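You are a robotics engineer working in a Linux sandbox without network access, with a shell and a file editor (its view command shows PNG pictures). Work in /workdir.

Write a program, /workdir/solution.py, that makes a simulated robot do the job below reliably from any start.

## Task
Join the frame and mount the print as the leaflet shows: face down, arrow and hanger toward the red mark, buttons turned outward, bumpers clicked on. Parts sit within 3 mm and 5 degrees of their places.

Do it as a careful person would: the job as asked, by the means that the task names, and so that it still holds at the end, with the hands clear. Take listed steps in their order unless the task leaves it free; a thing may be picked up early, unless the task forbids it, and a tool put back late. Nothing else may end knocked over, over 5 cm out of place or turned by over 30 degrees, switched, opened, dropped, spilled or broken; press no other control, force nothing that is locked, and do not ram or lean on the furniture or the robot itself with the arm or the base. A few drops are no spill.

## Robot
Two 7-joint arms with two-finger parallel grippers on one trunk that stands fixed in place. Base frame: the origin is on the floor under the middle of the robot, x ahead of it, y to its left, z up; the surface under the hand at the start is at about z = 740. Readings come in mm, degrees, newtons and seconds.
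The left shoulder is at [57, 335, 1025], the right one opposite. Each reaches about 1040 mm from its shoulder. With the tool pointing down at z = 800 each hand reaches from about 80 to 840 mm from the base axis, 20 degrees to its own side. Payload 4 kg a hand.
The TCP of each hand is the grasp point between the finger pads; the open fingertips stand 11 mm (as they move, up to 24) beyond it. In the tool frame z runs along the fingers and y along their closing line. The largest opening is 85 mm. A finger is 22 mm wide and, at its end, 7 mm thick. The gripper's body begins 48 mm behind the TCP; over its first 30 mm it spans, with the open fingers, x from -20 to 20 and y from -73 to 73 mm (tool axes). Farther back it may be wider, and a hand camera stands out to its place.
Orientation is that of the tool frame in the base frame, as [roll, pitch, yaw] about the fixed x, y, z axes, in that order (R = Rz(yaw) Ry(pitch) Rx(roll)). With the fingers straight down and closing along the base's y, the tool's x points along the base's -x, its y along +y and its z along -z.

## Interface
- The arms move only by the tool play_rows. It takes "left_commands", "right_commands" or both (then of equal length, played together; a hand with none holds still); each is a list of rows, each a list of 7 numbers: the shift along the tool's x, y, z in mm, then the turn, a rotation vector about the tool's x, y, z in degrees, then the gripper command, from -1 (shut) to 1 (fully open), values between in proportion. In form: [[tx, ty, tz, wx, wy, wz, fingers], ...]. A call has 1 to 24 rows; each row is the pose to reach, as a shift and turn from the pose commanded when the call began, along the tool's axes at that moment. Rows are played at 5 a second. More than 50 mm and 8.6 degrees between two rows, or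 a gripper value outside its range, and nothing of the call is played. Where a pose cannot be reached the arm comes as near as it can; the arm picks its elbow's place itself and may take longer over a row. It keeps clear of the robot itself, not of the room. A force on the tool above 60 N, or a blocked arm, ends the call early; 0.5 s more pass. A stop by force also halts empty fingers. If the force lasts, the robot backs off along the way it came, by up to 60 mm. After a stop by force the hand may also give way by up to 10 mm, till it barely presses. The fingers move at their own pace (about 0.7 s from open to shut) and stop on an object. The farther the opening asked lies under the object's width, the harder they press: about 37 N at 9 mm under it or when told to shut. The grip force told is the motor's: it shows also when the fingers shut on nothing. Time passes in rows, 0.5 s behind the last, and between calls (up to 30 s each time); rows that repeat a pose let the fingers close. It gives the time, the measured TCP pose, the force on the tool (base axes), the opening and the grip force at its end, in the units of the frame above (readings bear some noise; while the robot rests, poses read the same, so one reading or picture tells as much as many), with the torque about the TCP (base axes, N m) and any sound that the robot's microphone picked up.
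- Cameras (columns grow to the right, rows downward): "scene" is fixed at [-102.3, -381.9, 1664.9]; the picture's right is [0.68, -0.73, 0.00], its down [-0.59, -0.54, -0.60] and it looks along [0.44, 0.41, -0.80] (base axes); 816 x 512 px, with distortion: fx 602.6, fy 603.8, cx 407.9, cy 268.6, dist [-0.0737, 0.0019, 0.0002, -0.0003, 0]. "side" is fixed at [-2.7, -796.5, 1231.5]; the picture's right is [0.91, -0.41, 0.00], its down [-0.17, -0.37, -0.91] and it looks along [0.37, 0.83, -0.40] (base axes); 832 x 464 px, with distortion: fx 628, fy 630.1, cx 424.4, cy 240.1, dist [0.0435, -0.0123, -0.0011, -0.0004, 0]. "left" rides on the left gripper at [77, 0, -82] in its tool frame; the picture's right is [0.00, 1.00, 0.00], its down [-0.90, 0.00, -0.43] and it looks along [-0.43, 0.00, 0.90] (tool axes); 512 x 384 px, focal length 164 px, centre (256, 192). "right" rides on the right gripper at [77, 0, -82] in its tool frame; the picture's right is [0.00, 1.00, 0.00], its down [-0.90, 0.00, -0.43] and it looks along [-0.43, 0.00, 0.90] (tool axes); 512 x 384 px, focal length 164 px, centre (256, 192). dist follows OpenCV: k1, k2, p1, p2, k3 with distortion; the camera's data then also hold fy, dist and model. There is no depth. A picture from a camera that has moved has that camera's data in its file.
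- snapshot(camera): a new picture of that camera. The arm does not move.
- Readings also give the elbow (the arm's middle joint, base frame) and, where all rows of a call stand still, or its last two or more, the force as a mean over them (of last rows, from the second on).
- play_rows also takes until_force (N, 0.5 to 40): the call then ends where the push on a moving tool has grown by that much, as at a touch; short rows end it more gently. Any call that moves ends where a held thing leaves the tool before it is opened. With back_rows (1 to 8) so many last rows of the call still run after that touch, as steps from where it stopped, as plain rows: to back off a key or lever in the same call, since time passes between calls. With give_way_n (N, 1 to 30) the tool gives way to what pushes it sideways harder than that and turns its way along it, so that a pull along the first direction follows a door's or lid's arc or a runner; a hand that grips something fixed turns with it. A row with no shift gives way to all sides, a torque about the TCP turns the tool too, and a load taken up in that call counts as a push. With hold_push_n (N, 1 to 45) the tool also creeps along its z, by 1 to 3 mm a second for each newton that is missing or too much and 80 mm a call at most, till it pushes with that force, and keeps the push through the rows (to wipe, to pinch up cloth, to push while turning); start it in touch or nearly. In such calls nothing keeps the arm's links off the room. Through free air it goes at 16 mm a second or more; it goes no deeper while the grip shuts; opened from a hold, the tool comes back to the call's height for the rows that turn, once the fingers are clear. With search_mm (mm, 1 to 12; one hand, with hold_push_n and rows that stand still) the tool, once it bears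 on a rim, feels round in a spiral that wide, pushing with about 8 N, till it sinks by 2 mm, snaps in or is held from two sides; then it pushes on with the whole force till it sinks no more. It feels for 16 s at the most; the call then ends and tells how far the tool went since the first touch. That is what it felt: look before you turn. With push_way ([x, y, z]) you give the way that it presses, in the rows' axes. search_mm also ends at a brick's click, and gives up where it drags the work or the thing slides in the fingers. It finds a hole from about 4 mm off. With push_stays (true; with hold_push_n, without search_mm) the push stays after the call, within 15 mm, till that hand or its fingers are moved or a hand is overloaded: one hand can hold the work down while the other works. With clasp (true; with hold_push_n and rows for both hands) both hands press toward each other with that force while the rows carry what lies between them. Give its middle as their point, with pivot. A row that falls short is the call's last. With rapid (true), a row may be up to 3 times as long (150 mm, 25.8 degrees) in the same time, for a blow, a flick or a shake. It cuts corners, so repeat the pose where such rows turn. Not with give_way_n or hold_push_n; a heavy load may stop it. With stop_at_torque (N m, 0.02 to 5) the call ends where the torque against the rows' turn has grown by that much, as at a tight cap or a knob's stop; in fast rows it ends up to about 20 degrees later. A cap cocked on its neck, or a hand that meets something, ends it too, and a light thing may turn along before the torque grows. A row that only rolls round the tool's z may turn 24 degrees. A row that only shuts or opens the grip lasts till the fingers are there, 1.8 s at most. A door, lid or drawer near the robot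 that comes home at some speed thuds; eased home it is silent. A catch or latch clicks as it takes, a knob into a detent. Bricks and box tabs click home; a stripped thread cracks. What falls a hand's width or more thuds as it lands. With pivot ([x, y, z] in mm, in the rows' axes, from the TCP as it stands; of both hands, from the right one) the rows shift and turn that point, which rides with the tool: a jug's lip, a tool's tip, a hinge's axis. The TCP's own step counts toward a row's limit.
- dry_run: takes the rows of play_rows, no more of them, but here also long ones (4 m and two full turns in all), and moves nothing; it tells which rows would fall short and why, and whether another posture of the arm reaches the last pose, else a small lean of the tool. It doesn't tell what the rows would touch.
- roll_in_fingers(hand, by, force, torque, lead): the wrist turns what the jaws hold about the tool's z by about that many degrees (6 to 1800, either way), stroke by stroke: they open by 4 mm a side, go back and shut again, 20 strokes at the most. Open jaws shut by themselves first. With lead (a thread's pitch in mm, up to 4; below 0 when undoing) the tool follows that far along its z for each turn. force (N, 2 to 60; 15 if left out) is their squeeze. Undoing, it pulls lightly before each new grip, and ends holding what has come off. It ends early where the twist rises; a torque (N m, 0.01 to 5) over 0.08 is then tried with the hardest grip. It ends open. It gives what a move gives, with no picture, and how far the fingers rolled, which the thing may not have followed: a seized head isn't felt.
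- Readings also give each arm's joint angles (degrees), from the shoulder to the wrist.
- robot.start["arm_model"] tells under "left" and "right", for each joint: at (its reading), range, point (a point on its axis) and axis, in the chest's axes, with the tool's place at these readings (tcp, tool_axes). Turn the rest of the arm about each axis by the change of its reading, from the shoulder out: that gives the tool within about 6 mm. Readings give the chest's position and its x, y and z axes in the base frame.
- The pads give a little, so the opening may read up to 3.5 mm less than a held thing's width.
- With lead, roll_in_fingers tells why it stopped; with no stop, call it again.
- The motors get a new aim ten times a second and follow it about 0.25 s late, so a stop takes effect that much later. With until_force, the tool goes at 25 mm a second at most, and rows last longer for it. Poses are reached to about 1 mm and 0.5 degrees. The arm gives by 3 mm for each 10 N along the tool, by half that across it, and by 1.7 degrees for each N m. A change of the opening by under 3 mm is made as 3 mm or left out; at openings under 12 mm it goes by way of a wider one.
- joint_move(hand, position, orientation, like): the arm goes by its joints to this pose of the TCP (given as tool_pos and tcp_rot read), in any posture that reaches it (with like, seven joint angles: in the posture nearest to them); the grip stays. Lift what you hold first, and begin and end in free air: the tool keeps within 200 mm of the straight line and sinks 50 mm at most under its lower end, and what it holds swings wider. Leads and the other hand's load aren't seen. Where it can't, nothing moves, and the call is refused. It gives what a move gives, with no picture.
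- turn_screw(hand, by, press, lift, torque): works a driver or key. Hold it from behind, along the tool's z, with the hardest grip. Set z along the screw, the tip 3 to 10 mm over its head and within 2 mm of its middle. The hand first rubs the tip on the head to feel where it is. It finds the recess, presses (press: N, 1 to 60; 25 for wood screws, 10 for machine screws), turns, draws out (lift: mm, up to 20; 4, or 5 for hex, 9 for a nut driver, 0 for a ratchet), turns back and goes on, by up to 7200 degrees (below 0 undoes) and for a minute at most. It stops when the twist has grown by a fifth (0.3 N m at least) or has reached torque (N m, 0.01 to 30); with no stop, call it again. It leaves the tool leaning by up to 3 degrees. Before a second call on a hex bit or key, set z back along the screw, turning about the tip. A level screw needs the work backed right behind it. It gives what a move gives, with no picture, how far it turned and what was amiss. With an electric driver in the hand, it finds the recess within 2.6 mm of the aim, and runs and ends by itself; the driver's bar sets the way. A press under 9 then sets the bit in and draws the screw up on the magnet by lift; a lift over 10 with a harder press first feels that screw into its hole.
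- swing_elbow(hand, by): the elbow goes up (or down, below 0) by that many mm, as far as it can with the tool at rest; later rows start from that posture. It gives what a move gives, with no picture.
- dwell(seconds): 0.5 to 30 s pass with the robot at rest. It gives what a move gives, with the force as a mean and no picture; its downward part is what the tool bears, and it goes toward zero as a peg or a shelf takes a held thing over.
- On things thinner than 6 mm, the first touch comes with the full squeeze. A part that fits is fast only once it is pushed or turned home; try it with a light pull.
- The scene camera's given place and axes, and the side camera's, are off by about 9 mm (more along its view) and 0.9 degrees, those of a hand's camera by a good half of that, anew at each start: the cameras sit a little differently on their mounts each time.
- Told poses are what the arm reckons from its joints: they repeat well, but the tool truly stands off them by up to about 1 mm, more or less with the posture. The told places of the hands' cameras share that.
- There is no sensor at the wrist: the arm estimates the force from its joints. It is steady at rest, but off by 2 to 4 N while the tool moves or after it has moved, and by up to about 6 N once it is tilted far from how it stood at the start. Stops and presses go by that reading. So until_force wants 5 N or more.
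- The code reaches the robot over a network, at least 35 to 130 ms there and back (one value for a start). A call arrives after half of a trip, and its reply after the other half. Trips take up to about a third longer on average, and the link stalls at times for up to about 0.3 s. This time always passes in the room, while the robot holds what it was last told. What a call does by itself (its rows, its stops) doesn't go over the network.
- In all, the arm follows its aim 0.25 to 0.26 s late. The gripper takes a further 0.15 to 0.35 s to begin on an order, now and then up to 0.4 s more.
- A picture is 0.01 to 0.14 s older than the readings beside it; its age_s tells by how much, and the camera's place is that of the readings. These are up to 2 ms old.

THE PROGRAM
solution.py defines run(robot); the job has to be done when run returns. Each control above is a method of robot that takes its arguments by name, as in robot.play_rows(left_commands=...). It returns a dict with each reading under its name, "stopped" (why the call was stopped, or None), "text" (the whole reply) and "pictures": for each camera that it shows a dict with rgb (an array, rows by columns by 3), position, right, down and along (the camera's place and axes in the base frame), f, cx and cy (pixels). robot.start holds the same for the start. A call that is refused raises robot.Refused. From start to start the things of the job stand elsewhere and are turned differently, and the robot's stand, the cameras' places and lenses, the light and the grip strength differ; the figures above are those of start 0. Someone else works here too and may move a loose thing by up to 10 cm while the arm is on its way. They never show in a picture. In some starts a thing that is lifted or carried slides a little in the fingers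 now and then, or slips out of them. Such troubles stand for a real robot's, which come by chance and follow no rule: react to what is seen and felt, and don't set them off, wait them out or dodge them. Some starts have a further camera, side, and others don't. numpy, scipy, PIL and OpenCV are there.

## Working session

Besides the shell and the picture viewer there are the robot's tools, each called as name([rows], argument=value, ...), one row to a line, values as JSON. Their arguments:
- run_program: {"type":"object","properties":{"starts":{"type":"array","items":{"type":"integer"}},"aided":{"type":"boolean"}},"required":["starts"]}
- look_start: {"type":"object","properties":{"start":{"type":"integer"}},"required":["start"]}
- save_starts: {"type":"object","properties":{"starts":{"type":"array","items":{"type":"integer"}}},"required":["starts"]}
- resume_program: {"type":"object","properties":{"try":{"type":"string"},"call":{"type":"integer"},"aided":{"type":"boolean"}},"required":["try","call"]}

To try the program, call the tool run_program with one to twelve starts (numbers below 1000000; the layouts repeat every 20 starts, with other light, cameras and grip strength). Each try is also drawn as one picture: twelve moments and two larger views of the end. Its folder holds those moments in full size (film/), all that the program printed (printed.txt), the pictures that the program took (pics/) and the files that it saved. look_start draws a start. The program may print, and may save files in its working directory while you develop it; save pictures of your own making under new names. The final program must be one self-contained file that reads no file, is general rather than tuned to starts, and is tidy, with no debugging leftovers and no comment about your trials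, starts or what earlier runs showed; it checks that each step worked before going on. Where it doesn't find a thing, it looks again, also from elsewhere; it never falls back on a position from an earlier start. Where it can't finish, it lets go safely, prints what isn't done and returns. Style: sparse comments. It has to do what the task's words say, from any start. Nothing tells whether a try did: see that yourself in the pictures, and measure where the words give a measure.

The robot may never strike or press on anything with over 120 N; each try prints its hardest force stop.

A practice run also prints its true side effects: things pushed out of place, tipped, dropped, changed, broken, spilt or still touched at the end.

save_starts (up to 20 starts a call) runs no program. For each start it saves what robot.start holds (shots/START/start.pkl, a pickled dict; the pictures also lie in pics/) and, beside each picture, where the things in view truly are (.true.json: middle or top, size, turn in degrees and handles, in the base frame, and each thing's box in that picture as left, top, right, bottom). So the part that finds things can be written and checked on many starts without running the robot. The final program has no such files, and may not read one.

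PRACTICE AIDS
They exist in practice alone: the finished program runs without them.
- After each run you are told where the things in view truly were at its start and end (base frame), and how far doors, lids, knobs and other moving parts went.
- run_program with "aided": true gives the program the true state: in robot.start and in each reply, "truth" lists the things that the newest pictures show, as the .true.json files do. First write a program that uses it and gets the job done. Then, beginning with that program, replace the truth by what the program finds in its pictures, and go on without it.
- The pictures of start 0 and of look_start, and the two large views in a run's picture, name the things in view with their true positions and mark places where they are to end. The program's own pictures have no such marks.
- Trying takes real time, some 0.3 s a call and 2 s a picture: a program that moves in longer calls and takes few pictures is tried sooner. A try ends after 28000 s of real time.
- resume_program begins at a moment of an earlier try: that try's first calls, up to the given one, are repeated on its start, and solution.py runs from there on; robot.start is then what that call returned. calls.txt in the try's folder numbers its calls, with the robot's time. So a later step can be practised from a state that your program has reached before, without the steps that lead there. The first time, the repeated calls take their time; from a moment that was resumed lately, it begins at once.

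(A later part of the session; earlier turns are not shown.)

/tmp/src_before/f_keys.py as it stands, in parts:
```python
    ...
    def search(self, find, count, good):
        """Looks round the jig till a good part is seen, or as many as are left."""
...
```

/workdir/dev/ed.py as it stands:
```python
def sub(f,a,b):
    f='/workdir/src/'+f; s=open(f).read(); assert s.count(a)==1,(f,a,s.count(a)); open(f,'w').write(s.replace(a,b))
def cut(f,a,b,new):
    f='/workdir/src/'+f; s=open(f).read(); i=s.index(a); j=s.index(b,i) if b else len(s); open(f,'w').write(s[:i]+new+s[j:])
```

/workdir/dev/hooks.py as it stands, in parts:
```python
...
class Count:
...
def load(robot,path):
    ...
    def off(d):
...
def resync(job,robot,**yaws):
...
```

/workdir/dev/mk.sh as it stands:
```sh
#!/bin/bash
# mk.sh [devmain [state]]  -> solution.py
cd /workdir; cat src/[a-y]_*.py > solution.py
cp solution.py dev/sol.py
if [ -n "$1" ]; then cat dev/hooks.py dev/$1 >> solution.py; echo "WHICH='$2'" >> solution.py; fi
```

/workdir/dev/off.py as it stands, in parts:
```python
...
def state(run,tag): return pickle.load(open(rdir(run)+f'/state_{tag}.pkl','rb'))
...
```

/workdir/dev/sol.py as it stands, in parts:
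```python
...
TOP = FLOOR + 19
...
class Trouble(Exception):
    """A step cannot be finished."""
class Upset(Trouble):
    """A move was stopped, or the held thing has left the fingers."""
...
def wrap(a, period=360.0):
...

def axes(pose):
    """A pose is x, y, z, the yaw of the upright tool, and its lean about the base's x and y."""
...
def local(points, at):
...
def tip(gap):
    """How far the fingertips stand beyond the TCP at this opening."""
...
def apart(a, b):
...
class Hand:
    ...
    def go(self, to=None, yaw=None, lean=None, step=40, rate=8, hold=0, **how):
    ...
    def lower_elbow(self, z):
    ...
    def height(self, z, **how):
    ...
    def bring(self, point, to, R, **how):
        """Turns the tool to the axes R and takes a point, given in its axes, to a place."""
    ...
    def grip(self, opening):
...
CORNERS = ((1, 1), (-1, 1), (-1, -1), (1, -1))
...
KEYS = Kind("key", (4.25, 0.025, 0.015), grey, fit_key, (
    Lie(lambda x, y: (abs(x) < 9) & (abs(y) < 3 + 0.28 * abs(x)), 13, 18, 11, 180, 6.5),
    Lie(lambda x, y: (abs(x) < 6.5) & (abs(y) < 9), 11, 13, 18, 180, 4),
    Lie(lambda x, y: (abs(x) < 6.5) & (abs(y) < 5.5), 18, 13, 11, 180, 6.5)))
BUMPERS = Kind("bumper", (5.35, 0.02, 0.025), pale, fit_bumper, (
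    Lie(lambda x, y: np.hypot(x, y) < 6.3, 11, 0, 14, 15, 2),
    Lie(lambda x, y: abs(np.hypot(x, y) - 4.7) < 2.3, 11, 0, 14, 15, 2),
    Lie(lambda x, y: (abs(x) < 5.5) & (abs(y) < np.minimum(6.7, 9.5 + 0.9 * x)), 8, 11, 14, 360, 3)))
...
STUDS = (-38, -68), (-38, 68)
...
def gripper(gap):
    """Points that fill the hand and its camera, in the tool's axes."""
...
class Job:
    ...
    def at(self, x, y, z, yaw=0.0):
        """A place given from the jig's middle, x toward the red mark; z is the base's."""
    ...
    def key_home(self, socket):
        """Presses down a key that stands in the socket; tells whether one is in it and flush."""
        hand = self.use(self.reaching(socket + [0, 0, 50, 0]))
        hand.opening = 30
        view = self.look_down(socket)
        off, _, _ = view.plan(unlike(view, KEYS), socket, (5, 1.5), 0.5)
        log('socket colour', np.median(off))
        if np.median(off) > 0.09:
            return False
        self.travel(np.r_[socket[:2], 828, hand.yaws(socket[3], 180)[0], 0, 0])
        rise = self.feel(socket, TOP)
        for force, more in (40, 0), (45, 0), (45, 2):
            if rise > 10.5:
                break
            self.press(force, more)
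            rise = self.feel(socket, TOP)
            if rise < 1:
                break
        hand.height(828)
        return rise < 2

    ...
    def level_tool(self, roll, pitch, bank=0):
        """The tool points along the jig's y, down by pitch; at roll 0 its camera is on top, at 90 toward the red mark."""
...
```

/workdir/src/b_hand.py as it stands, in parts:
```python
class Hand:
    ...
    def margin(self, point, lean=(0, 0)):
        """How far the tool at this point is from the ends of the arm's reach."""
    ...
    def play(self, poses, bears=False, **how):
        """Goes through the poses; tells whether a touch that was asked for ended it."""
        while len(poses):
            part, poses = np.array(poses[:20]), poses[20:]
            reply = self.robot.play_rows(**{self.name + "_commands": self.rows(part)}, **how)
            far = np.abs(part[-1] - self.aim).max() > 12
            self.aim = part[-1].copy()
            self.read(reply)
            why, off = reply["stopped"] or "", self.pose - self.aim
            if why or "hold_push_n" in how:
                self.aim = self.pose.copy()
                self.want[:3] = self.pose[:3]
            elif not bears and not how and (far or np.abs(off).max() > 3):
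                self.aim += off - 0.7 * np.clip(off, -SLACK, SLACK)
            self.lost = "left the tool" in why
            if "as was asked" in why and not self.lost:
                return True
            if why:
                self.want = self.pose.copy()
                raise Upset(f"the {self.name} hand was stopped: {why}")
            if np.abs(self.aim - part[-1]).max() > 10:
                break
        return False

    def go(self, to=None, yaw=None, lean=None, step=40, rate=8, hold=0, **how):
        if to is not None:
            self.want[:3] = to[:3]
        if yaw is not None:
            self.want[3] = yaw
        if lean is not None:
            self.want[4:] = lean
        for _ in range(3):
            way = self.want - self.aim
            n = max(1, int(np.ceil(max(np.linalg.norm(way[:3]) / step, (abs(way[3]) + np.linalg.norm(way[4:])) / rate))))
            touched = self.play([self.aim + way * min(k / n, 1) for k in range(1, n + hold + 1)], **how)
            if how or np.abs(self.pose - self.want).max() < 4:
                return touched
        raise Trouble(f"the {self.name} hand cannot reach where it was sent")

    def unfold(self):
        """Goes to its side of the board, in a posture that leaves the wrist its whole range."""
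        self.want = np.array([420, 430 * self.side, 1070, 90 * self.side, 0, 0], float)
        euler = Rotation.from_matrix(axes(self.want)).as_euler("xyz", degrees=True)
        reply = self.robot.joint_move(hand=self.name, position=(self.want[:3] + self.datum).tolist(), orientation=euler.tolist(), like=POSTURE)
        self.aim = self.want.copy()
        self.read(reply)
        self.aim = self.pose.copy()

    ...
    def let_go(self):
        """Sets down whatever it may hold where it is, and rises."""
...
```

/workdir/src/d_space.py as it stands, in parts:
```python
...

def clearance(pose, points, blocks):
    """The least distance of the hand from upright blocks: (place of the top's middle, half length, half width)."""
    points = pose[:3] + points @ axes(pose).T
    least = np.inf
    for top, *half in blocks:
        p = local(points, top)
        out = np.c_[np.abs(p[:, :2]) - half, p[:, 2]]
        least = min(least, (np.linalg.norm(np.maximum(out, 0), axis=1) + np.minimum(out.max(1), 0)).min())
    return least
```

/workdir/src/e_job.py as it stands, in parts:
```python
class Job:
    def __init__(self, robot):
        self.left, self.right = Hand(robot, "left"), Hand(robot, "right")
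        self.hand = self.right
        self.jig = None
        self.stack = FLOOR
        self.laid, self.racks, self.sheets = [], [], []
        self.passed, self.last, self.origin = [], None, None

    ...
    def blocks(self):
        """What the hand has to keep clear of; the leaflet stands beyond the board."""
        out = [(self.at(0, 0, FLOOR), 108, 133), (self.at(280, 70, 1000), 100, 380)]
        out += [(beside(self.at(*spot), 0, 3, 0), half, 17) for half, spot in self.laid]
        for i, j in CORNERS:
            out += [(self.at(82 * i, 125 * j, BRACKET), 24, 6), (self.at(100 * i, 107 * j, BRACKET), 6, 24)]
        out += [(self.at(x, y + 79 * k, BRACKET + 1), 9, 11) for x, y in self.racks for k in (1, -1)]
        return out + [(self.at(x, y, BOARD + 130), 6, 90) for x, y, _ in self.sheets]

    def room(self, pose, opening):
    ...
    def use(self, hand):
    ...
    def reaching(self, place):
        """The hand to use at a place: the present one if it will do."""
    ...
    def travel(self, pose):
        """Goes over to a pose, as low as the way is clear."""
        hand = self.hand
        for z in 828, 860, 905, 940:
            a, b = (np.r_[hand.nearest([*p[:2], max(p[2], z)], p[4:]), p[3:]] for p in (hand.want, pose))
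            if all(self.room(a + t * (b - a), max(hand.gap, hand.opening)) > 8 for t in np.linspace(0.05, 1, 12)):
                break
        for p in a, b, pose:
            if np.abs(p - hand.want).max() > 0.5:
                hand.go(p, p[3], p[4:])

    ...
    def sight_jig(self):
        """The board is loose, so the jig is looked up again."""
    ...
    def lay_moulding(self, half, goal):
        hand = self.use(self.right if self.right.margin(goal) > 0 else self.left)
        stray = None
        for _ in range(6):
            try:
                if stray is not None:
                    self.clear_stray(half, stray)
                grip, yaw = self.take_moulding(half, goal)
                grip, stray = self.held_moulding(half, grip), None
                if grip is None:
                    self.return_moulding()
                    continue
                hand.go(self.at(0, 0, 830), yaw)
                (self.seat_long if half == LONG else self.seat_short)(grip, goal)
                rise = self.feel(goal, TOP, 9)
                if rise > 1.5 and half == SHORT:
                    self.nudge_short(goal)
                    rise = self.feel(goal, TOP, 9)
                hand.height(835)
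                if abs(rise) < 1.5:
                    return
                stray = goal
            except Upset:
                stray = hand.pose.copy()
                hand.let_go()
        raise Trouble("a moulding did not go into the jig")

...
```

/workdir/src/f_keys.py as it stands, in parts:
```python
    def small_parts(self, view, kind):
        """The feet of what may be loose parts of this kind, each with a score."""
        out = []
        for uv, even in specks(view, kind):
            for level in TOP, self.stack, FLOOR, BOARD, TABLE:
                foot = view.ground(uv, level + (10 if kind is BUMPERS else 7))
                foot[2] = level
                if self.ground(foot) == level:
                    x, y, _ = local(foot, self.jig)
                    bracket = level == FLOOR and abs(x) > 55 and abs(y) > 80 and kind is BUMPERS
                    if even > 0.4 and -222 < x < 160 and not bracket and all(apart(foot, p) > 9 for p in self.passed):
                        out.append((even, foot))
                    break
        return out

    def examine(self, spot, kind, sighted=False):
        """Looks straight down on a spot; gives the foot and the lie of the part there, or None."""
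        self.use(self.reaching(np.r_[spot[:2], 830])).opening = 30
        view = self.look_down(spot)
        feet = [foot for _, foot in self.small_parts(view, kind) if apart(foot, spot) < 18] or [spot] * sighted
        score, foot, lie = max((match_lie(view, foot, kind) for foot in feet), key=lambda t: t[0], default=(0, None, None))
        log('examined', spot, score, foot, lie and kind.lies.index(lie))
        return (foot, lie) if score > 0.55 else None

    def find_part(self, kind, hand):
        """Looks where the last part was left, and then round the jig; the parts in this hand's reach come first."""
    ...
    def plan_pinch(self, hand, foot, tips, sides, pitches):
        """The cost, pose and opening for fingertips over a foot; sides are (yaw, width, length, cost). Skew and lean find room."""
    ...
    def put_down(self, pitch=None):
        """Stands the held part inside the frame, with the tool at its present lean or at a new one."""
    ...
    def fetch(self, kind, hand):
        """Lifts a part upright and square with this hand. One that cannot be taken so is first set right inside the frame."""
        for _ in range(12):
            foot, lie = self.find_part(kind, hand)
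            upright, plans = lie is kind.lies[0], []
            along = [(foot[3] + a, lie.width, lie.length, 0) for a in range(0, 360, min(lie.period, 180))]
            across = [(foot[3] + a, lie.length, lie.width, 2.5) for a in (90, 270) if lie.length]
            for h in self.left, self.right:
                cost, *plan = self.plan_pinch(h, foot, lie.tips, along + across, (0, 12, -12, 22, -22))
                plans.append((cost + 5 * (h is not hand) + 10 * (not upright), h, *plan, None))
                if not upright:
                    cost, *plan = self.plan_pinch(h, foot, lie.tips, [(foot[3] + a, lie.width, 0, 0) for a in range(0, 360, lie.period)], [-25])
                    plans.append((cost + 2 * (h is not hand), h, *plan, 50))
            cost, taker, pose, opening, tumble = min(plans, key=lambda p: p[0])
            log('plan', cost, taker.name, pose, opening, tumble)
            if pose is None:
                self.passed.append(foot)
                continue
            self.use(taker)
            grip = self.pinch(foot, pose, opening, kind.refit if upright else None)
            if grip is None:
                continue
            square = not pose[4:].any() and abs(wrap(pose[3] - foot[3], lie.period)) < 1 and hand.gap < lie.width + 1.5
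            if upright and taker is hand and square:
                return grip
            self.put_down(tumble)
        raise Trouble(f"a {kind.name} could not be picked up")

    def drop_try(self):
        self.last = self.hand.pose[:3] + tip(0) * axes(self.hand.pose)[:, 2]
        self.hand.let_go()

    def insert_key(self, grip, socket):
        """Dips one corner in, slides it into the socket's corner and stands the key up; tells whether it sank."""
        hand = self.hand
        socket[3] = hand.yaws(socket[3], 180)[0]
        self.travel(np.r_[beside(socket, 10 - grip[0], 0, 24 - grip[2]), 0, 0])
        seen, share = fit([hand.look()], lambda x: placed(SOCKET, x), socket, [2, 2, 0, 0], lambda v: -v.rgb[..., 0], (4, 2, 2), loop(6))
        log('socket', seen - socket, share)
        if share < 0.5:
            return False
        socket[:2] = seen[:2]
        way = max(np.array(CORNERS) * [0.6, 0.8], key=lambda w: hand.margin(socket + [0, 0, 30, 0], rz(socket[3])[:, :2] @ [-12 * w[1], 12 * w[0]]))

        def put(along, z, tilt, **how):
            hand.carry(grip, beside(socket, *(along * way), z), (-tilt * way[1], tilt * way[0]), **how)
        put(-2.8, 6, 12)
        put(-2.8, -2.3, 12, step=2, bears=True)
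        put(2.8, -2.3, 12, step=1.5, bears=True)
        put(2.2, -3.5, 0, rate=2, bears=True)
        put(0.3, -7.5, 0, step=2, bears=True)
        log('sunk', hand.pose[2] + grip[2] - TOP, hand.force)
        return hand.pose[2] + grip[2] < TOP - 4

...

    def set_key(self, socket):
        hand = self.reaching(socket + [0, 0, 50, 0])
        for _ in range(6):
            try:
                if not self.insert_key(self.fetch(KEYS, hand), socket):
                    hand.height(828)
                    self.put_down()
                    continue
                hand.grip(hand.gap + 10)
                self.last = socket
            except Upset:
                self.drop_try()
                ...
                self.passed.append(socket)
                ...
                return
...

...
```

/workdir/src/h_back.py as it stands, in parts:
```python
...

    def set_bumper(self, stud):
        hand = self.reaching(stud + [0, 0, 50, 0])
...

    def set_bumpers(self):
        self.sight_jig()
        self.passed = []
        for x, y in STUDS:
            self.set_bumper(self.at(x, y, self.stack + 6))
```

```bash
cd /workdir/dev; cat > t7.py <<'E'
def run(robot):
    job=load(robot,'044_start55/state_6'); resync(job,robot,right=-90)
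    hand=job.hand; x,y,_=job.sheets[0]; print(x,y)
    def t(s): 
        o=robot.snapshot(camera='right'); print(s,[{k:v for k,v in t.items() if k not in('box','size')} for t in o['truth'] if 'mount' in t['name']],hand.pose)
    t('rack'); hand.grip(0); t('grip'); hand.height(905, step=15); t('lift')
    hand.go(job.at(max(x, -110), -30, 930)); t('back'); hand.lower_elbow(920)
    hand.bring(np.zeros(3), job.at(38, -80, 930), job.level_tool(90, 15)); t('roll')
E
./mk.sh t7.py
```

```text
(no output)
```

resume_program(try="044_start55", call=561, aided=true)

```text
start 55: the program ran to its end; ended at 818 s after 9 calls; force stops 1, the hardest at 76 N; side effects: jf mount is still touched; picture: runs/046_start55/film.png
truly, at the start (base frame, mm): long moulding middle [569.0, -258.0, 760.0], turned 77.0 degrees; long moulding middle [355.0, -200.0, 761.0], turned -90.0 degrees; short moulding middle [408.0, -148.0, 761.0], turned 91.0 degrees; short moulding middle [269.0, -289.0, 761.0], turned 65.0 degrees; butterfly key middle [331.0, 259.0, 758.0], turned 0.0 degrees; butterfly key middle [279.0, 186.0, 758.0], turned -25.0 degrees; butterfly key middle [268.0, 16.0, 758.0], turned 50.0 degrees; butterfly key middle [550.0, 13.0, 758.0], turned 10.0 degrees; acrylic sheet middle [252.0, 395.0, 817.0], turned -90.0 degrees; large window mount middle [338.0, 395.0, 817.0], turned -90.0 degrees; river print middle [423.0, 395.0, 817.0], turned 90.0 degrees; buttoned back middle [507.0, 395.0, 817.0], turned -90.0 degrees; wall bumper middle [260.0, 155.0, 757.0], turned 27.0 degrees; wall bumper middle [264.0, 91.0, 757.0], turned 163.0 degrees; upper right frame button middle [504.0, 353.0, 871.0], turned to -0.0 degrees (shut 90.0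, open 0.0); right frame button middle [505.0, 316.0, 815.0], turned to -0.0 degrees (shut 90.0, open 0.0)
truly, at the end (base frame, mm): long moulding middle [341.0, 100.0, 771.0], turned -90.0 degrees; long moulding middle [495.0, 100.0, 771.0], turned 90.0 degrees; short moulding middle [418.0, 202.0, 771.0], turned 180.0 degrees; short moulding middle [418.0, -2.0, 771.0], turned 0.0 degrees; butterfly key middle [499.0, -6.0, 775.0], turned 45.0 degrees; butterfly key middle [336.0, 206.0, 775.0], turned 45.0 degrees; butterfly key middle [499.0, 206.0, 775.0], turned 135.0 degrees; butterfly key middle [337.0, -6.0, 775.0], turned 135.0 degrees; acrylic sheet middle [417.0, 101.0, 768.0], turned -90.0 degrees; large window mount middle [428.0, 117.0, 905.0], turned -97.0 degrees; river print middle [423.0, 395.0, 817.0], turned 90.0 degrees; buttoned back middle [507.0, 395.0, 817.0], turned -90.0 degrees; wall bumper middle [260.0, 155.0, 757.0], turned 27.0 degrees; wall bumper middle [264.0, 91.0, 757.0], turned 163.0 degrees; joining jig middle [418.0, 100.0, 761.0], turned -90.0 degrees; joining board middle [387.0, 100.0, 755.0], turned -90.0 degrees
truly, parts that move: upper right frame button turns from 90 (shut) to 0 (open) degrees: -0 at the start, -0 to -0 on the way, -0 at the end; right frame button turns from 90 (shut) to 0 (open) degrees: -0 at the start, -0 to -0 on the way, 0 at the end; upper left frame button turns from 90 (shut) to 0 (open) degrees: -0 at the start, -0 to -0 on the way, -0 at the end
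-78.27122337545768 295.05908597435
rack [{'name': 'large window mount', 'centre': [340.0, 396.0, 827.0], 'yaw': -91.0, 'tilt': 89, 'foot_top_z': [752.0, 903.0]}] [339.5 296.5 855.7 -90.   90.    0. ]
grip [{'name': 'large window mount', 'centre': [337.0, 395.0, 827.0], 'yaw': -90.0, 'tilt': 90, 'foot_top_z': [752.0, 903.0]}] [339.5 296.5 855.7 -90.   90.   -0. ]
lift [{'name': 'large window mount', 'centre': [337.0, 396.0, 877.0], 'yaw': -90.0, 'tilt': 90, 'foot_top_z': [802.0, 953.0]}] [339.5 296.5 905.4 -90.   90.    0. ]
back [{'name': 'large window mount', 'centre': [340.0, 170.0, 901.0], 'yaw': -90.0, 'tilt': 90, 'foot_top_z': [826.0, 976.0]}] [341.4  70.6 929.5 -90.   90.   -0. ]
roll [{'name': 'large window mount', 'centre': [428.0, 117.0, 905.0], 'yaw': -97.0, 'tilt': 15, 'foot_top_z': [879.0, 930.0]}] [ 457.8    21.1   930.   -179.92   75.1    -0.03]
```

```bash
cd /workdir; cat runs/04[0-4]_*/log.txt | grep '^#' | grep -v "{" | python3 -c "
import sys,re,numpy as np
R=[]
for l in sys.stdin:
    e=np.array(re.search(r'err \[(.*?)\]',l)[1].split(),float); F=np.array(re.search(r'F \[(.*?)\]',l)[1].split(),float)
    R.append((np.linalg.norm(F),np.linalg.norm(e[:3]),l))
print(len(R),np.percentile([r[0] for r in R],[50,90,99,99.9]))
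for r in sorted(R,key=lambda r:-r[0])[:22]: print('%.1f %.1f'%r[:2],r[2][:150].strip())
print()
for r in sorted([r for r in R if r[1]>3],key=lambda r:-r[0])[:16]: print('%.1f %.1f'%r[:2],r[2][:150].strip())
"
```

```text
7350 [1.80277564 3.16559627 5.56374857 9.14749112]
48.3 18.6 #339 l [331.93 255.86 801.63 90.15 12. -0. ] err [ 2.52 -11.9 14.07 -0.64 0.99 -0.9 ] gap 40.8 F [ 0.5 -21.9 43.1] T [1.58 0.21 0.18] q [ 12 28 -23 13
40.2 10.4 #384 l [332.11 253.61 836.63 90. 12. -0. ] err [ 3.23 -6.21 7.67 -0.61 0.09 -1.11] gap 35.3 F [ 2.1 -17.3 36.2] T [ 0.56 -0.12 -0.09] q [ 3 24 -32 128
21.7 11.8 #383 l [332.11 253.61 836.63 90. 12. -0. ] err [ 2.83 -7.91 8.27 -0.6 0.39 -1.02] gap 35.3 F [ 2.6 -7.3 20.3] T [ 0.19 0.14 -0.1 ] q [ 4 24 -32 128 36
19.2 4.1 #388 l [335.24 246.9 874.6 89.6 12.79 -0.97] err [ 3.8 1.1 -1.1 -0.24 -0.21 -0.45] gap 50.4 F [18.3 0.9 -5.8] T [ 0.11 -0.06 -0.22] q [ 1 20 -34 126 3
13.1 5.3 #387 l [335.24 246.9 874.6 89.6 12.79 -0.97] err [ 5.2 0.1 -1.1 0.07 -0.7 -0.28] gap 50.8 F [12.2 -1. -4.7] T [-0.01 -0.04 -0.07] q [ 1 21 -34 125 31
12.1 5.2 #336 l [331.69 255.27 836.63 90. 12. -0. ] err [ 0.36 -3.81 3.47 -0.09 0.4 -0.81] gap 37.6 F [ 1.8 -5. 10.9] T [ 0.6 0.03 -0.05] q [ 8 24 -26 129 34 4
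9.4 0.6 #461 r [388.64 165.16 855. -90.08 90. -0.13] err [ 0.46 0.04 -0.4 -0.22 -0. -0.34] gap 25.5 F [-3.2 -7.7 4.3] T [-0.88 -0.16 -0.38] q [-17 111 -74 112
9.2 1.0 #504 r [ 473.59 150.66 1055. -89.98 90. 0.03] err [-0.09 -0.76 0.6 0.08 -0. 0.13] gap 26.1 F [-4.5 -7.9 1.5] T [-0.49 -0.15 -0.47] q [-18 89 -92 105 2
9.0 1.1 #460 r [388.62 150.16 915. -90.08 90. -0.13] err [ 0.88 0.14 0.7 -0.22 -0. -0.34] gap 25.5 F [-3. -7.8 3.4] T [-0.79 -0.32 -0.04] q [-17 100 -75 117 4
8.7 0.8 #513 r [473.65 -30.06 930. -89.98 90. 0.03] err [ 0.65 0.16 0.4 0.08 -0. 0.13] gap 1.2 F [-3.5 -7.8 1.4] T [-0.37 -0.2 -0.41] q [-45 110 -90 109 32 27
8.3 0.9 #512 r [473.57 195.66 995. -89.98 90. 0.03] err [-0.77 -0.36 -0.1 0.08 -0. 0.13] gap 1.2 F [-3.9 -6.6 3.3] T [-0.53 -0.12 -0.42] q [-12 96 -89 101 29
8.3 0.6 #548 r [559.19 165.27 855. -90.1 90. -0.15] err [ 0.01 -0.27 0.5 0.1 0. 0.15] gap 26.1 F [-3.7 -6.5 3.7] T [-0.75 -0.11 -0.31] q [-14 114 -92 81 20 23
8.1 0.7 #427 r [301.65 196.11 905. -90.01 90. -0.02] err [-0.15 0.09 0.7 0.21 -0. 0.33] gap 2.0 F [-3.3 -7.2 1.9] T [-0.52 -0.35 -0.29] q [ -3 95 -65 125 41 -
8.1 0.6 #429 r [ 504.72 -79.98 930. -180.01 75. -0.02] err [-0.12 -0.62 -0.1 0.07 -0.1 -0.19] gap 2.0 F [-2.3 -7.3 2.6] T [-0.34 -0.31 -0.28] q [-46 84 -78 10
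7.8 0.5 #423 r [301.64 151.11 915. -90.01 90. -0.02] err [ 0.46 -0.01 0.2 -0.39 -0. -0.61] gap 26.4 F [-3.1 -6.8 2.1] T [-0.43 -0.25 -0.2 ] q [ -9 94 -64 130
7.8 0.9 #424 r [301.65 166.11 855. -90.01 90. -0.02] err [-0.55 0.29 -0.6 0.11 -0. 0.18] gap 26.4 F [-3.3 -6.4 2.9] T [-0.49 -0.38 -0.53] q [ -9 103 -60 124 5
7.7 0.9 #549 r [559.97 216.43 855. -89.61 90. 0.61] err [ 0.43 0.67 0.5 -0.09 0. -0.14] gap 26.0 F [-0.6 -7.6 -1. ] T [0.27 0.07 0.03] q [ -6 111 -90 75 5 21
7.6 0.6 #514 r [ 504.53 -80.05 930. -179.98 75. 0.03] err [-0.63 -0.05 0.1 -0.02 0.1 -0.03] gap 1.2 F [-2.5 -6.3 3.5] T [-0.42 -0.38 -0.27] q [-46 80 -73 105
7.5 1.3 #464 r [388.68 195.16 905. -90.08 90. -0.13] err [-1.08 0.34 -0.6 -0.01 -0.3 -0.03] gap 1.7 F [-0.5 -7.3 1.8] T [-0.66 -0.19 -0.02] q [-10 100 -74 113
7.5 0.5 #506 r [474.49 216.72 995. -89.68 90. 0.51] err [-0.19 0.08 -0.4 0.18 -0. 0.28] gap 26.0 F [ 1.8 -7.2 -1.2] T [0.24 0.04 0.4 ] q [ -9 96 -89 98 9 1 87
7.3 0.8 #588 r [509.25 213.63 855. -90.09 90. -0.13] err [ 0.05 0.77 0.2 0.19 -0. 0.29] gap 26.1 F [3.3 0.9 6.5] T [-1.17 0.37 0.58] q [ -9 112 -86 86 -3 12 1
7.3 1.3 #465 r [388.36 -30.19 930. -90.08 90. -0.13] err [ 1.24 0.49 -0.1 0.18 -0. 0.29] gap 1.7 F [-4.2 -5.7 1.9] T [-0.42 -0.3 -0.48] q [-50 112 -86 125 50

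48.3 18.6 #339 l [331.93 255.86 801.63 90.15 12. -0. ] err [ 2.52 -11.9 14.07 -0.64 0.99 -0.9 ] gap 40.8 F [ 0.5 -21.9 43.1] T [1.58 0.21 0.18] q [ 12 28 -23 13
40.2 10.4 #384 l [332.11 253.61 836.63 90. 12. -0. ] err [ 3.23 -6.21 7.67 -0.61 0.09 -1.11] gap 35.3 F [ 2.1 -17.3 36.2] T [ 0.56 -0.12 -0.09] q [ 3 24 -32 128
21.7 11.8 #383 l [332.11 253.61 836.63 90. 12. -0. ] err [ 2.83 -7.91 8.27 -0.6 0.39 -1.02] gap 35.3 F [ 2.6 -7.3 20.3] T [ 0.19 0.14 -0.1 ] q [ 4 24 -32 128 36
19.2 4.1 #388 l [335.24 246.9 874.6 89.6 12.79 -0.97] err [ 3.8 1.1 -1.1 -0.24 -0.21 -0.45] gap 50.4 F [18.3 0.9 -5.8] T [ 0.11 -0.06 -0.22] q [ 1 20 -34 126 3
13.1 5.3 #387 l [335.24 246.9 874.6 89.6 12.79 -0.97] err [ 5.2 0.1 -1.1 0.07 -0.7 -0.28] gap 50.8 F [12.2 -1. -4.7] T [-0.01 -0.04 -0.07] q [ 1 21 -34 125 31
12.1 5.2 #336 l [331.69 255.27 836.63 90. 12. -0. ] err [ 0.36 -3.81 3.47 -0.09 0.4 -0.81] gap 37.6 F [ 1.8 -5. 10.9] T [ 0.6 0.03 -0.05] q [ 8 24 -26 129 34 4
4.2 22.9 #502 r [ 500.5 45.6 849.8 -134.81 0. 0. ] err [ -1.7 -0.7 -22.8 -0.09 -0.07 0.21] gap 0.0 F [-1.4 0.9 3.9] T [-0.11 -0.13 -0.02] q [ 52 49 23 75 -20 6
4.1 24.4 #226 r [548.3 58.4 850.2 -44.99 0. 0. ] err [ -0.2 -0.6 -24.4 0.19 0.14 0.14] gap 0.0 F [-1.6 2.7 2.7] T [-0.35 -0.11 0. ] q [ 26 58 -30 61 27 68 81]
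4.1 18.6 #757 r [ 382.4 120. 852.8 -179.96 0. 0. ] err [ 0.1 -0.1 -18.6 0.06 -0.3 0.5 ] gap 0.0 F [-1. 2.2 3.3] T [-0.29 -0.12 -0.17] q [ 56 45 4 80 -4 56 -51]
3.7 25.0 #353 r [ 549.1 -153.9 850. -134.99 0. 0. ] err [ 0.5 0.2 -25. -0.51 0.07 0.07] gap 0.0 F [-2.2 2.5 1.7] T [-0.31 -0.3 0.03] q [16 42 -7 88 6 50 20]
3.6 21.8 #842 r [ 431.7 121.2 852.7 -179.62 0. 0. ] err [ -1. 0. -21.8 -0.08 -0.2 -0. ] gap 0.0 F [-1.6 -3.1 -0.9] T [ 0.62 -0.19 0.04] q [ 48 49 -4 72 4 59 -5
3.4 19.3 #289 l [498.94 206.2 850. 134.98 0. 0. ] err [ -0.7 0.3 -19.3 0.22 -0.21 0.21] gap 0.0 F [ 2. 2.4 -1.3] T [-0.18 0.3 0.11] q [ 2 37 -20 101 16 45 15]
3.3 14.5 #819 l [380.36 216.4 852.7 89.92 0. 0. ] err [ -1. 0.3 -14.5 0.18 -0.2 0.1 ] gap 0.0 F [ 1.4 -2.9 -0.9] T [0.45 0.18 0.01] q [ -2 27 -28 123 21 36 49]
3.2 20.2 #796 r [ 379.9 118.4 852.7 -180.08 0. 0. ] err [ -1.2 -2.4 -20. 0.39 -0.4 0.6 ] gap 0.0 F [ 2.4 -1.6 1.3] T [ 0.07 0.44 -0.13] q [ 56 45 4 81 -3 55 -5
3.0 20.8 #436 r [ 387.4 58.2 850.1 -134.99 0. 0. ] err [ -0.3 0.5 -20.8 -0.11 0.07 -0.07] gap 0.0 F [-2.5 1.6 0.7] T [-0.36 -0.31 -0.07] q [46 40 -6 91 5 49 -9
3.0 20.4 #244 l [547.53 255.8 850. 135.23 0. 0. ] err [ 0.3 -0.6 -20.4 0.27 -0.28 0.14] gap 0.0 F [-2.3 -0.1 -2. ] T [-0.01 -0.35 0.09] q [ 4 39 -6 94 5 48 32]
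```

```bash
cd /workdir/dev; cat > e_.py <<'E'
from ed import *
# contact in free moves, confirmed touches
sub('b_hand.py','''            if why or "hold_push_n" in how:
                self.aim = self.pose.copy()
                self.want[:3] = self.pose[:3]
            elif not bears and not how and (far or np.abs(off).max() > 3):
''','''            free = not bears and not how
            if free and not why and np.linalg.norm(self.force) > 10 and np.linalg.norm(off[:3]) > 3:
                self.want = self.pose.copy()
                raise Upset(f"the {self.name} hand met something")
            if why or "hold_push_n" in how:
                self.aim = self.pose.copy()
                self.want[:3] = self.pose[:3]
            elif free and (far or np.abs(off).max() > 3):
''')
cut('b_hand.py','''        for _ in range(3):
            way = self.want''','''    def unfold''','''        goal = self.want.copy()
        for last in False, False, True:
            way, before = goal - self.aim, self.pose
            n = max(1, int(np.ceil(max(np.linalg.norm(way[:3]) / step, (abs(way[3]) + np.linalg.norm(way[4:])) / rate))))
            self.want = goal.copy()
            if self.play([self.aim + way * k / n for k in range(1, n + 1)], **how):
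                if last or np.linalg.norm((self.pose - before)[:3]) < 2:  # the force reading is noisy: a touch has to repeat
                    return True
            elif how or np.abs(self.pose - goal).max() < 4:
                return False
        raise Trouble(f"the {self.name} hand cannot reach where it was sent")

''')
sub('b_hand.py','''step=40, rate=8, hold=0, **how):
''','''step=40, rate=8, **how):
        """Tells whether it ended at a touch."""
''')
# clearance and travel
cut('d_space.py','def clearance',None,'''def clearance(pose, points, blocks):
    """The hand's least distance, up to 10, from upright blocks: (place of the top's middle, half length, half width)."""
    points = pose[:3] + points @ axes(pose).T
    least = 10.0
    for top, *half in blocks:
        p = local(points[points[:, 2] < top[2] + least], top)
        out = np.c_[np.abs(p[:, :2]) - half, p[:, 2]]
        least = (np.linalg.norm(np.maximum(out, 0), axis=1) + np.minimum(out.max(1), 0)).min(initial=least)
    return least
''')
sub('e_job.py','''        """Goes over to a pose, as low as the way is clear."""
        hand = self.hand
''','''        """Goes over to a pose, as low as the way is clear; the fingers change their opening on the way."""
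        hand = self.hand
        gaps = np.linspace(hand.gap, hand.opening, int(abs(hand.gap - hand.opening) / 20) + 2)
''')
sub('e_job.py','''            if all(self.room(a + t * (b - a), max(hand.gap, hand.opening)) > 8 for t in np.linspace(0.05, 1, 12)):
''','''            if all(self.room(p, gap) > 8 for p in np.linspace(a, b, 25)[1:] for gap in gaps):
''')
sub('e_job.py','''        out += [(self.at(x, y + 79 * k''','''        out += [(np.r_[foot[:2], foot[2] + 13, 0], 8, 8) for foot in self.others]
        out += [(self.at(x, y + 79 * k''')
sub('e_job.py','''        self.passed, self.last, self.origin = [], None, None''','''        self.passed, self.others, self.last, self.origin = [], [], None, None''')
sub('f_keys.py','''all(apart(foot, p) > 9 for p in self.passed)''','''all(apart((x, y), p) > 9 for p in self.passed)''')
sub('f_keys.py','''        feet = [foot for _, foot in self.small_parts(view, kind) if apart(foot, spot) < 18] or [spot] * sighted
''','''        seen = {k.name: [foot for _, foot in self.small_parts(view, k)] for k in (KEYS, BUMPERS)}
        feet = [foot for foot in seen[kind.name] if apart(foot, spot) < 18] or [spot] * sighted
''')
sub('f_keys.py','''        return (foot, lie) if score > 0.55 else None
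''','''        if score < 0.55:
            return None
        self.others = [other for group in seen.values() for other in group if 11 < apart(other, foot) < 60]
        return foot, lie
''')
cut('f_keys.py','''        for _ in range(12):
            foot, lie''','''            cost, taker''','''        missed = []
        for _ in range(12):
            foot, lie = self.find_part(kind, hand)
            upright, plans = lie is kind.lies[0], []

            def sides(yaws, width, length, cost):
                return [(a, width, length, cost + 5 * sum(apart(foot, p) < 5 and abs(wrap(a - p[3], 180)) < 30 for p in missed)) for a in foot[3] + yaws]
            along = sides(np.arange(0, 360, min(lie.period, 180)), lie.width, lie.length, 0)
            across = sides(np.array([90, 270]), lie.length, lie.width, 2.5) if lie.length else []
            for h in self.left, self.right:
                cost, *plan = self.plan_pinch(h, foot, lie.tips, along + across, (0, 12, -12, 22, -22))
                plans.append((cost + 5 * (h is not hand) + 10 * (not upright), h, *plan, None))
                if not upright:
                    cost, *plan = self.plan_pinch(h, foot, lie.tips, sides(np.arange(0, 360, lie.period), lie.width, 0, 0), [-25])
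                    plans.append((cost + 2 * (h is not hand), h, *plan, 50))
''')
sub('f_keys.py','''                self.passed.append(foot)
''','''                self.passed.append(local(foot[:3], self.jig))
''')
sub('f_keys.py','''            if grip is None:
                continue
            square''','''            if grip is None:
                missed.append(np.r_[foot[:3], pose[3]])
                continue
            square''')
cut('f_keys.py','''    def set_key''',None,'''    def set_part(self, kind, spot, enter, home):
        """Fetches a key or a bumper, enters it at its spot and presses it home."""
        hand = self.reaching(self.at(*spot) + [0, 0, 50, 0])
        for attempt in range(6):
            if attempt:
                self.sight_jig()
            seat = self.at(*spot)
            try:
                if not enter(self.fetch(kind, hand), seat):
                    hand.height(828)
                    self.put_down()
                    continue
                hand.grip(hand.gap + 9)
                self.last = seat
            except Upset:
                self.last = self.hand.pose[:3] + tip(0) * axes(self.hand.pose)[:, 2]
                self.hand.let_go()
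            if apart(self.last, seat) < 25 and home(seat):
                self.passed.append(spot)
                self.last = None
                return
        raise Trouble(f"a {kind.name} did not go home")

    def join_frame(self):
        self.use(self.right)
        self.sight_jig()
        spots = [(81.1 * i, 106.1 * j, TOP, -45 * i * j) for i, j in CORNERS]
        for spot in sorted(spots, key=lambda s: self.right.margin(self.at(*s))):
            self.set_part(KEYS, spot, self.insert_key, self.key_home)
''')
cut('f_keys.py','''    def drop_try''','''    def insert_key''','')
cut('h_back.py','''    def set_bumper(''',None,'''    def set_bumpers(self):
        self.sight_jig()
        for x, y in STUDS:
            self.set_part(BUMPERS, (x, y, self.stack + 6), self.slip_on, self.bumper_home)
''')
sub('h_back.py','''        hand = self.hand
        for force, more in (35, 0)''','''        hand = self.use(self.reaching(stud + [0, 0, 50, 0]))
        hand.heard = ""
        for force, more in (35, 0)''')
E
python3 e_.py; grep -n 'hold=' ../src/*.py; grep -h -B12 -A3 'snap' ../runs/044_start4[569]/log.txt | grep -E 'snap|felt|foot|pressed' | cut -c1-250 | sed 's/ q \[.*//' | head -30
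```

```text
foot 0.2999999999999545 [ 1.6 -2.4 4.2] [ 0.22 -0.49 20.3 ]
felt 0.6000000000000227
#714 r [ 429.9 -67. 810.2 -180.3 -0.1 0.1] err [ 0.2 0.3 -2.3 -0. 0.1 -0.3] gap 0.0 F [-6.5 -7.6 34.6] T [0.15 0.21 0.04] {'bears': True, 'hold_push_n': 35} ['heard: snap']
pressed 784.3000000000001 [-6.5 -7.6 34.6]
foot 0.2999999999999545 [ 0.5 -2.2 4.1] [-0.49 -0.33 19.7 ]
felt 0.5
#754 r [ 430. 69.8 810.1 -180. -0.1 0. ] err [ 0.4 0.3 -2.3 0. 0.3 -0.3] gap 0.0 F [ -7.2 -11.6 35.1] T [ 0.13 0.3 -0.15] {'bears': True, 'hold_push_n': 35} ['heard: snap']
pressed 784.2 [ -7.2 -11.6 35.1]
foot 0.599999999999909 [-2.3 -0.2 1.9] [ 0.28 -0.26 20.2 ]
felt 0.8999999999999773
#762 r [ 431. -114.8 810.5 -180.3 0.1 -0.1] err [ 0.6 -0.1 -2.3 0. -0. -0.1] gap 0.0 F [-6.1 -3. 34.4] T [-0.37 0.27 0.15] {'bears': True, 'hold_push_n': 35} ['heard: snap']
pressed 784.5999999999999 [-6.1 -3. 34.4]
foot 0.599999999999909 [-2.5 0.4 5.1] [-0.14 0.22 20.2 ]
felt 1.0
#798 r [ 431.9 19.9 810.6 -180.5 0.1 0.2] err [-0.1 0.5 -2.9 0. 0.1 -0.2] gap 0.0 F [-10.1 -7.9 35.1] T [-0.19 -0.06 0.1 ] {'bears': True, 'hold_push_n': 35} ['heard: snap']
pressed 784.0999999999999 [-10.1 -7.9 35.1]
foot -0.6000000000000227 [-0.4 1.4 -0.1] [-0.37 -0.23 18.6 ]
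felt 0.7000000000000455
#754 r [ 382.3 -16.5 810.3 -179.9 0.1 0.2] err [ 0.4 0.5 -2.8 -0.1 0.2 -0.3] gap 0.0 F [-6.1 -6.3 35.1] T [-0.33 0.05 0.02] {'bears': True, 'hold_push_n': 35} ['heard: snap']
pressed 783.9 [-6.1 -6.3 35.1]
foot 0.5 [-0.9 0.8 1.3] [-0.41 0.15 20.8 ]
felt 0.2999999999999545
#793 r [ 382. 119.8 809.9 -179.9 -0. 0.1] err [ 0. 0.7 -2.3 0. 0.3 -0.2] gap 0.0 F [-6.3 -8. 34.7] T [-0.45 0.17 0.1 ] {'bears': True, 'hold_push_n': 35} ['heard: snap']
pressed 784.0 [-6.3 -8. 34.7]
```

```bash
cd /workdir/dev; cat > e_.py <<'E'
from ed import *
sub('h_back.py','''        hand = self.use(self.reaching(stud + [0, 0, 50, 0]))
        hand.heard = ""
''','''        hand = self.hand
''')
sub('f_keys.py','''        hand = self.use(self.reaching(socket + [0, 0, 50, 0]))
''','''        hand = self.hand
''')
sub('f_keys.py','''            seat = self.at(*spot)
''','''            seat, hand.heard = self.at(*spot), ""
''')
sub('f_keys.py','''            if apart(self.last, seat) < 25 and home(seat):
                self.passed.append(spot)
                self.last = None
                return
''','''            if apart(self.last, seat) < 25:
                self.use(hand)
                if home(seat):
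                    self.passed.append(spot)
                    self.last = None
                    return
''')
E
python3 e_.py; ./mk.sh none.py; cat > a_.py <<'E'
from off import *
import sol
sol.log=print
class Rb: start=pickle.load(open(f'../shots/15/start.pkl','rb'))
job=Job(Rb); d=state((44,55),8); 
for k in 'jig','racks','sheets','laid': setattr(job,k,d[k])
a=np.array([420,430,1070,90,0,0.]); b=np.array([331.69,255.27,836.63,90,12,0])
t=time.time()
for g in 85,65,46,26: print(g,min(job.room(p,g) for p in np.linspace(a,b,25)))
print(time.time()-t,len(gripper(85)))
E
python3 a_.py
```

```text
85 10.0
65 10.0
46 1.7752532264993306
26 -4.598358975531903
0.15434837341308594 10060
```

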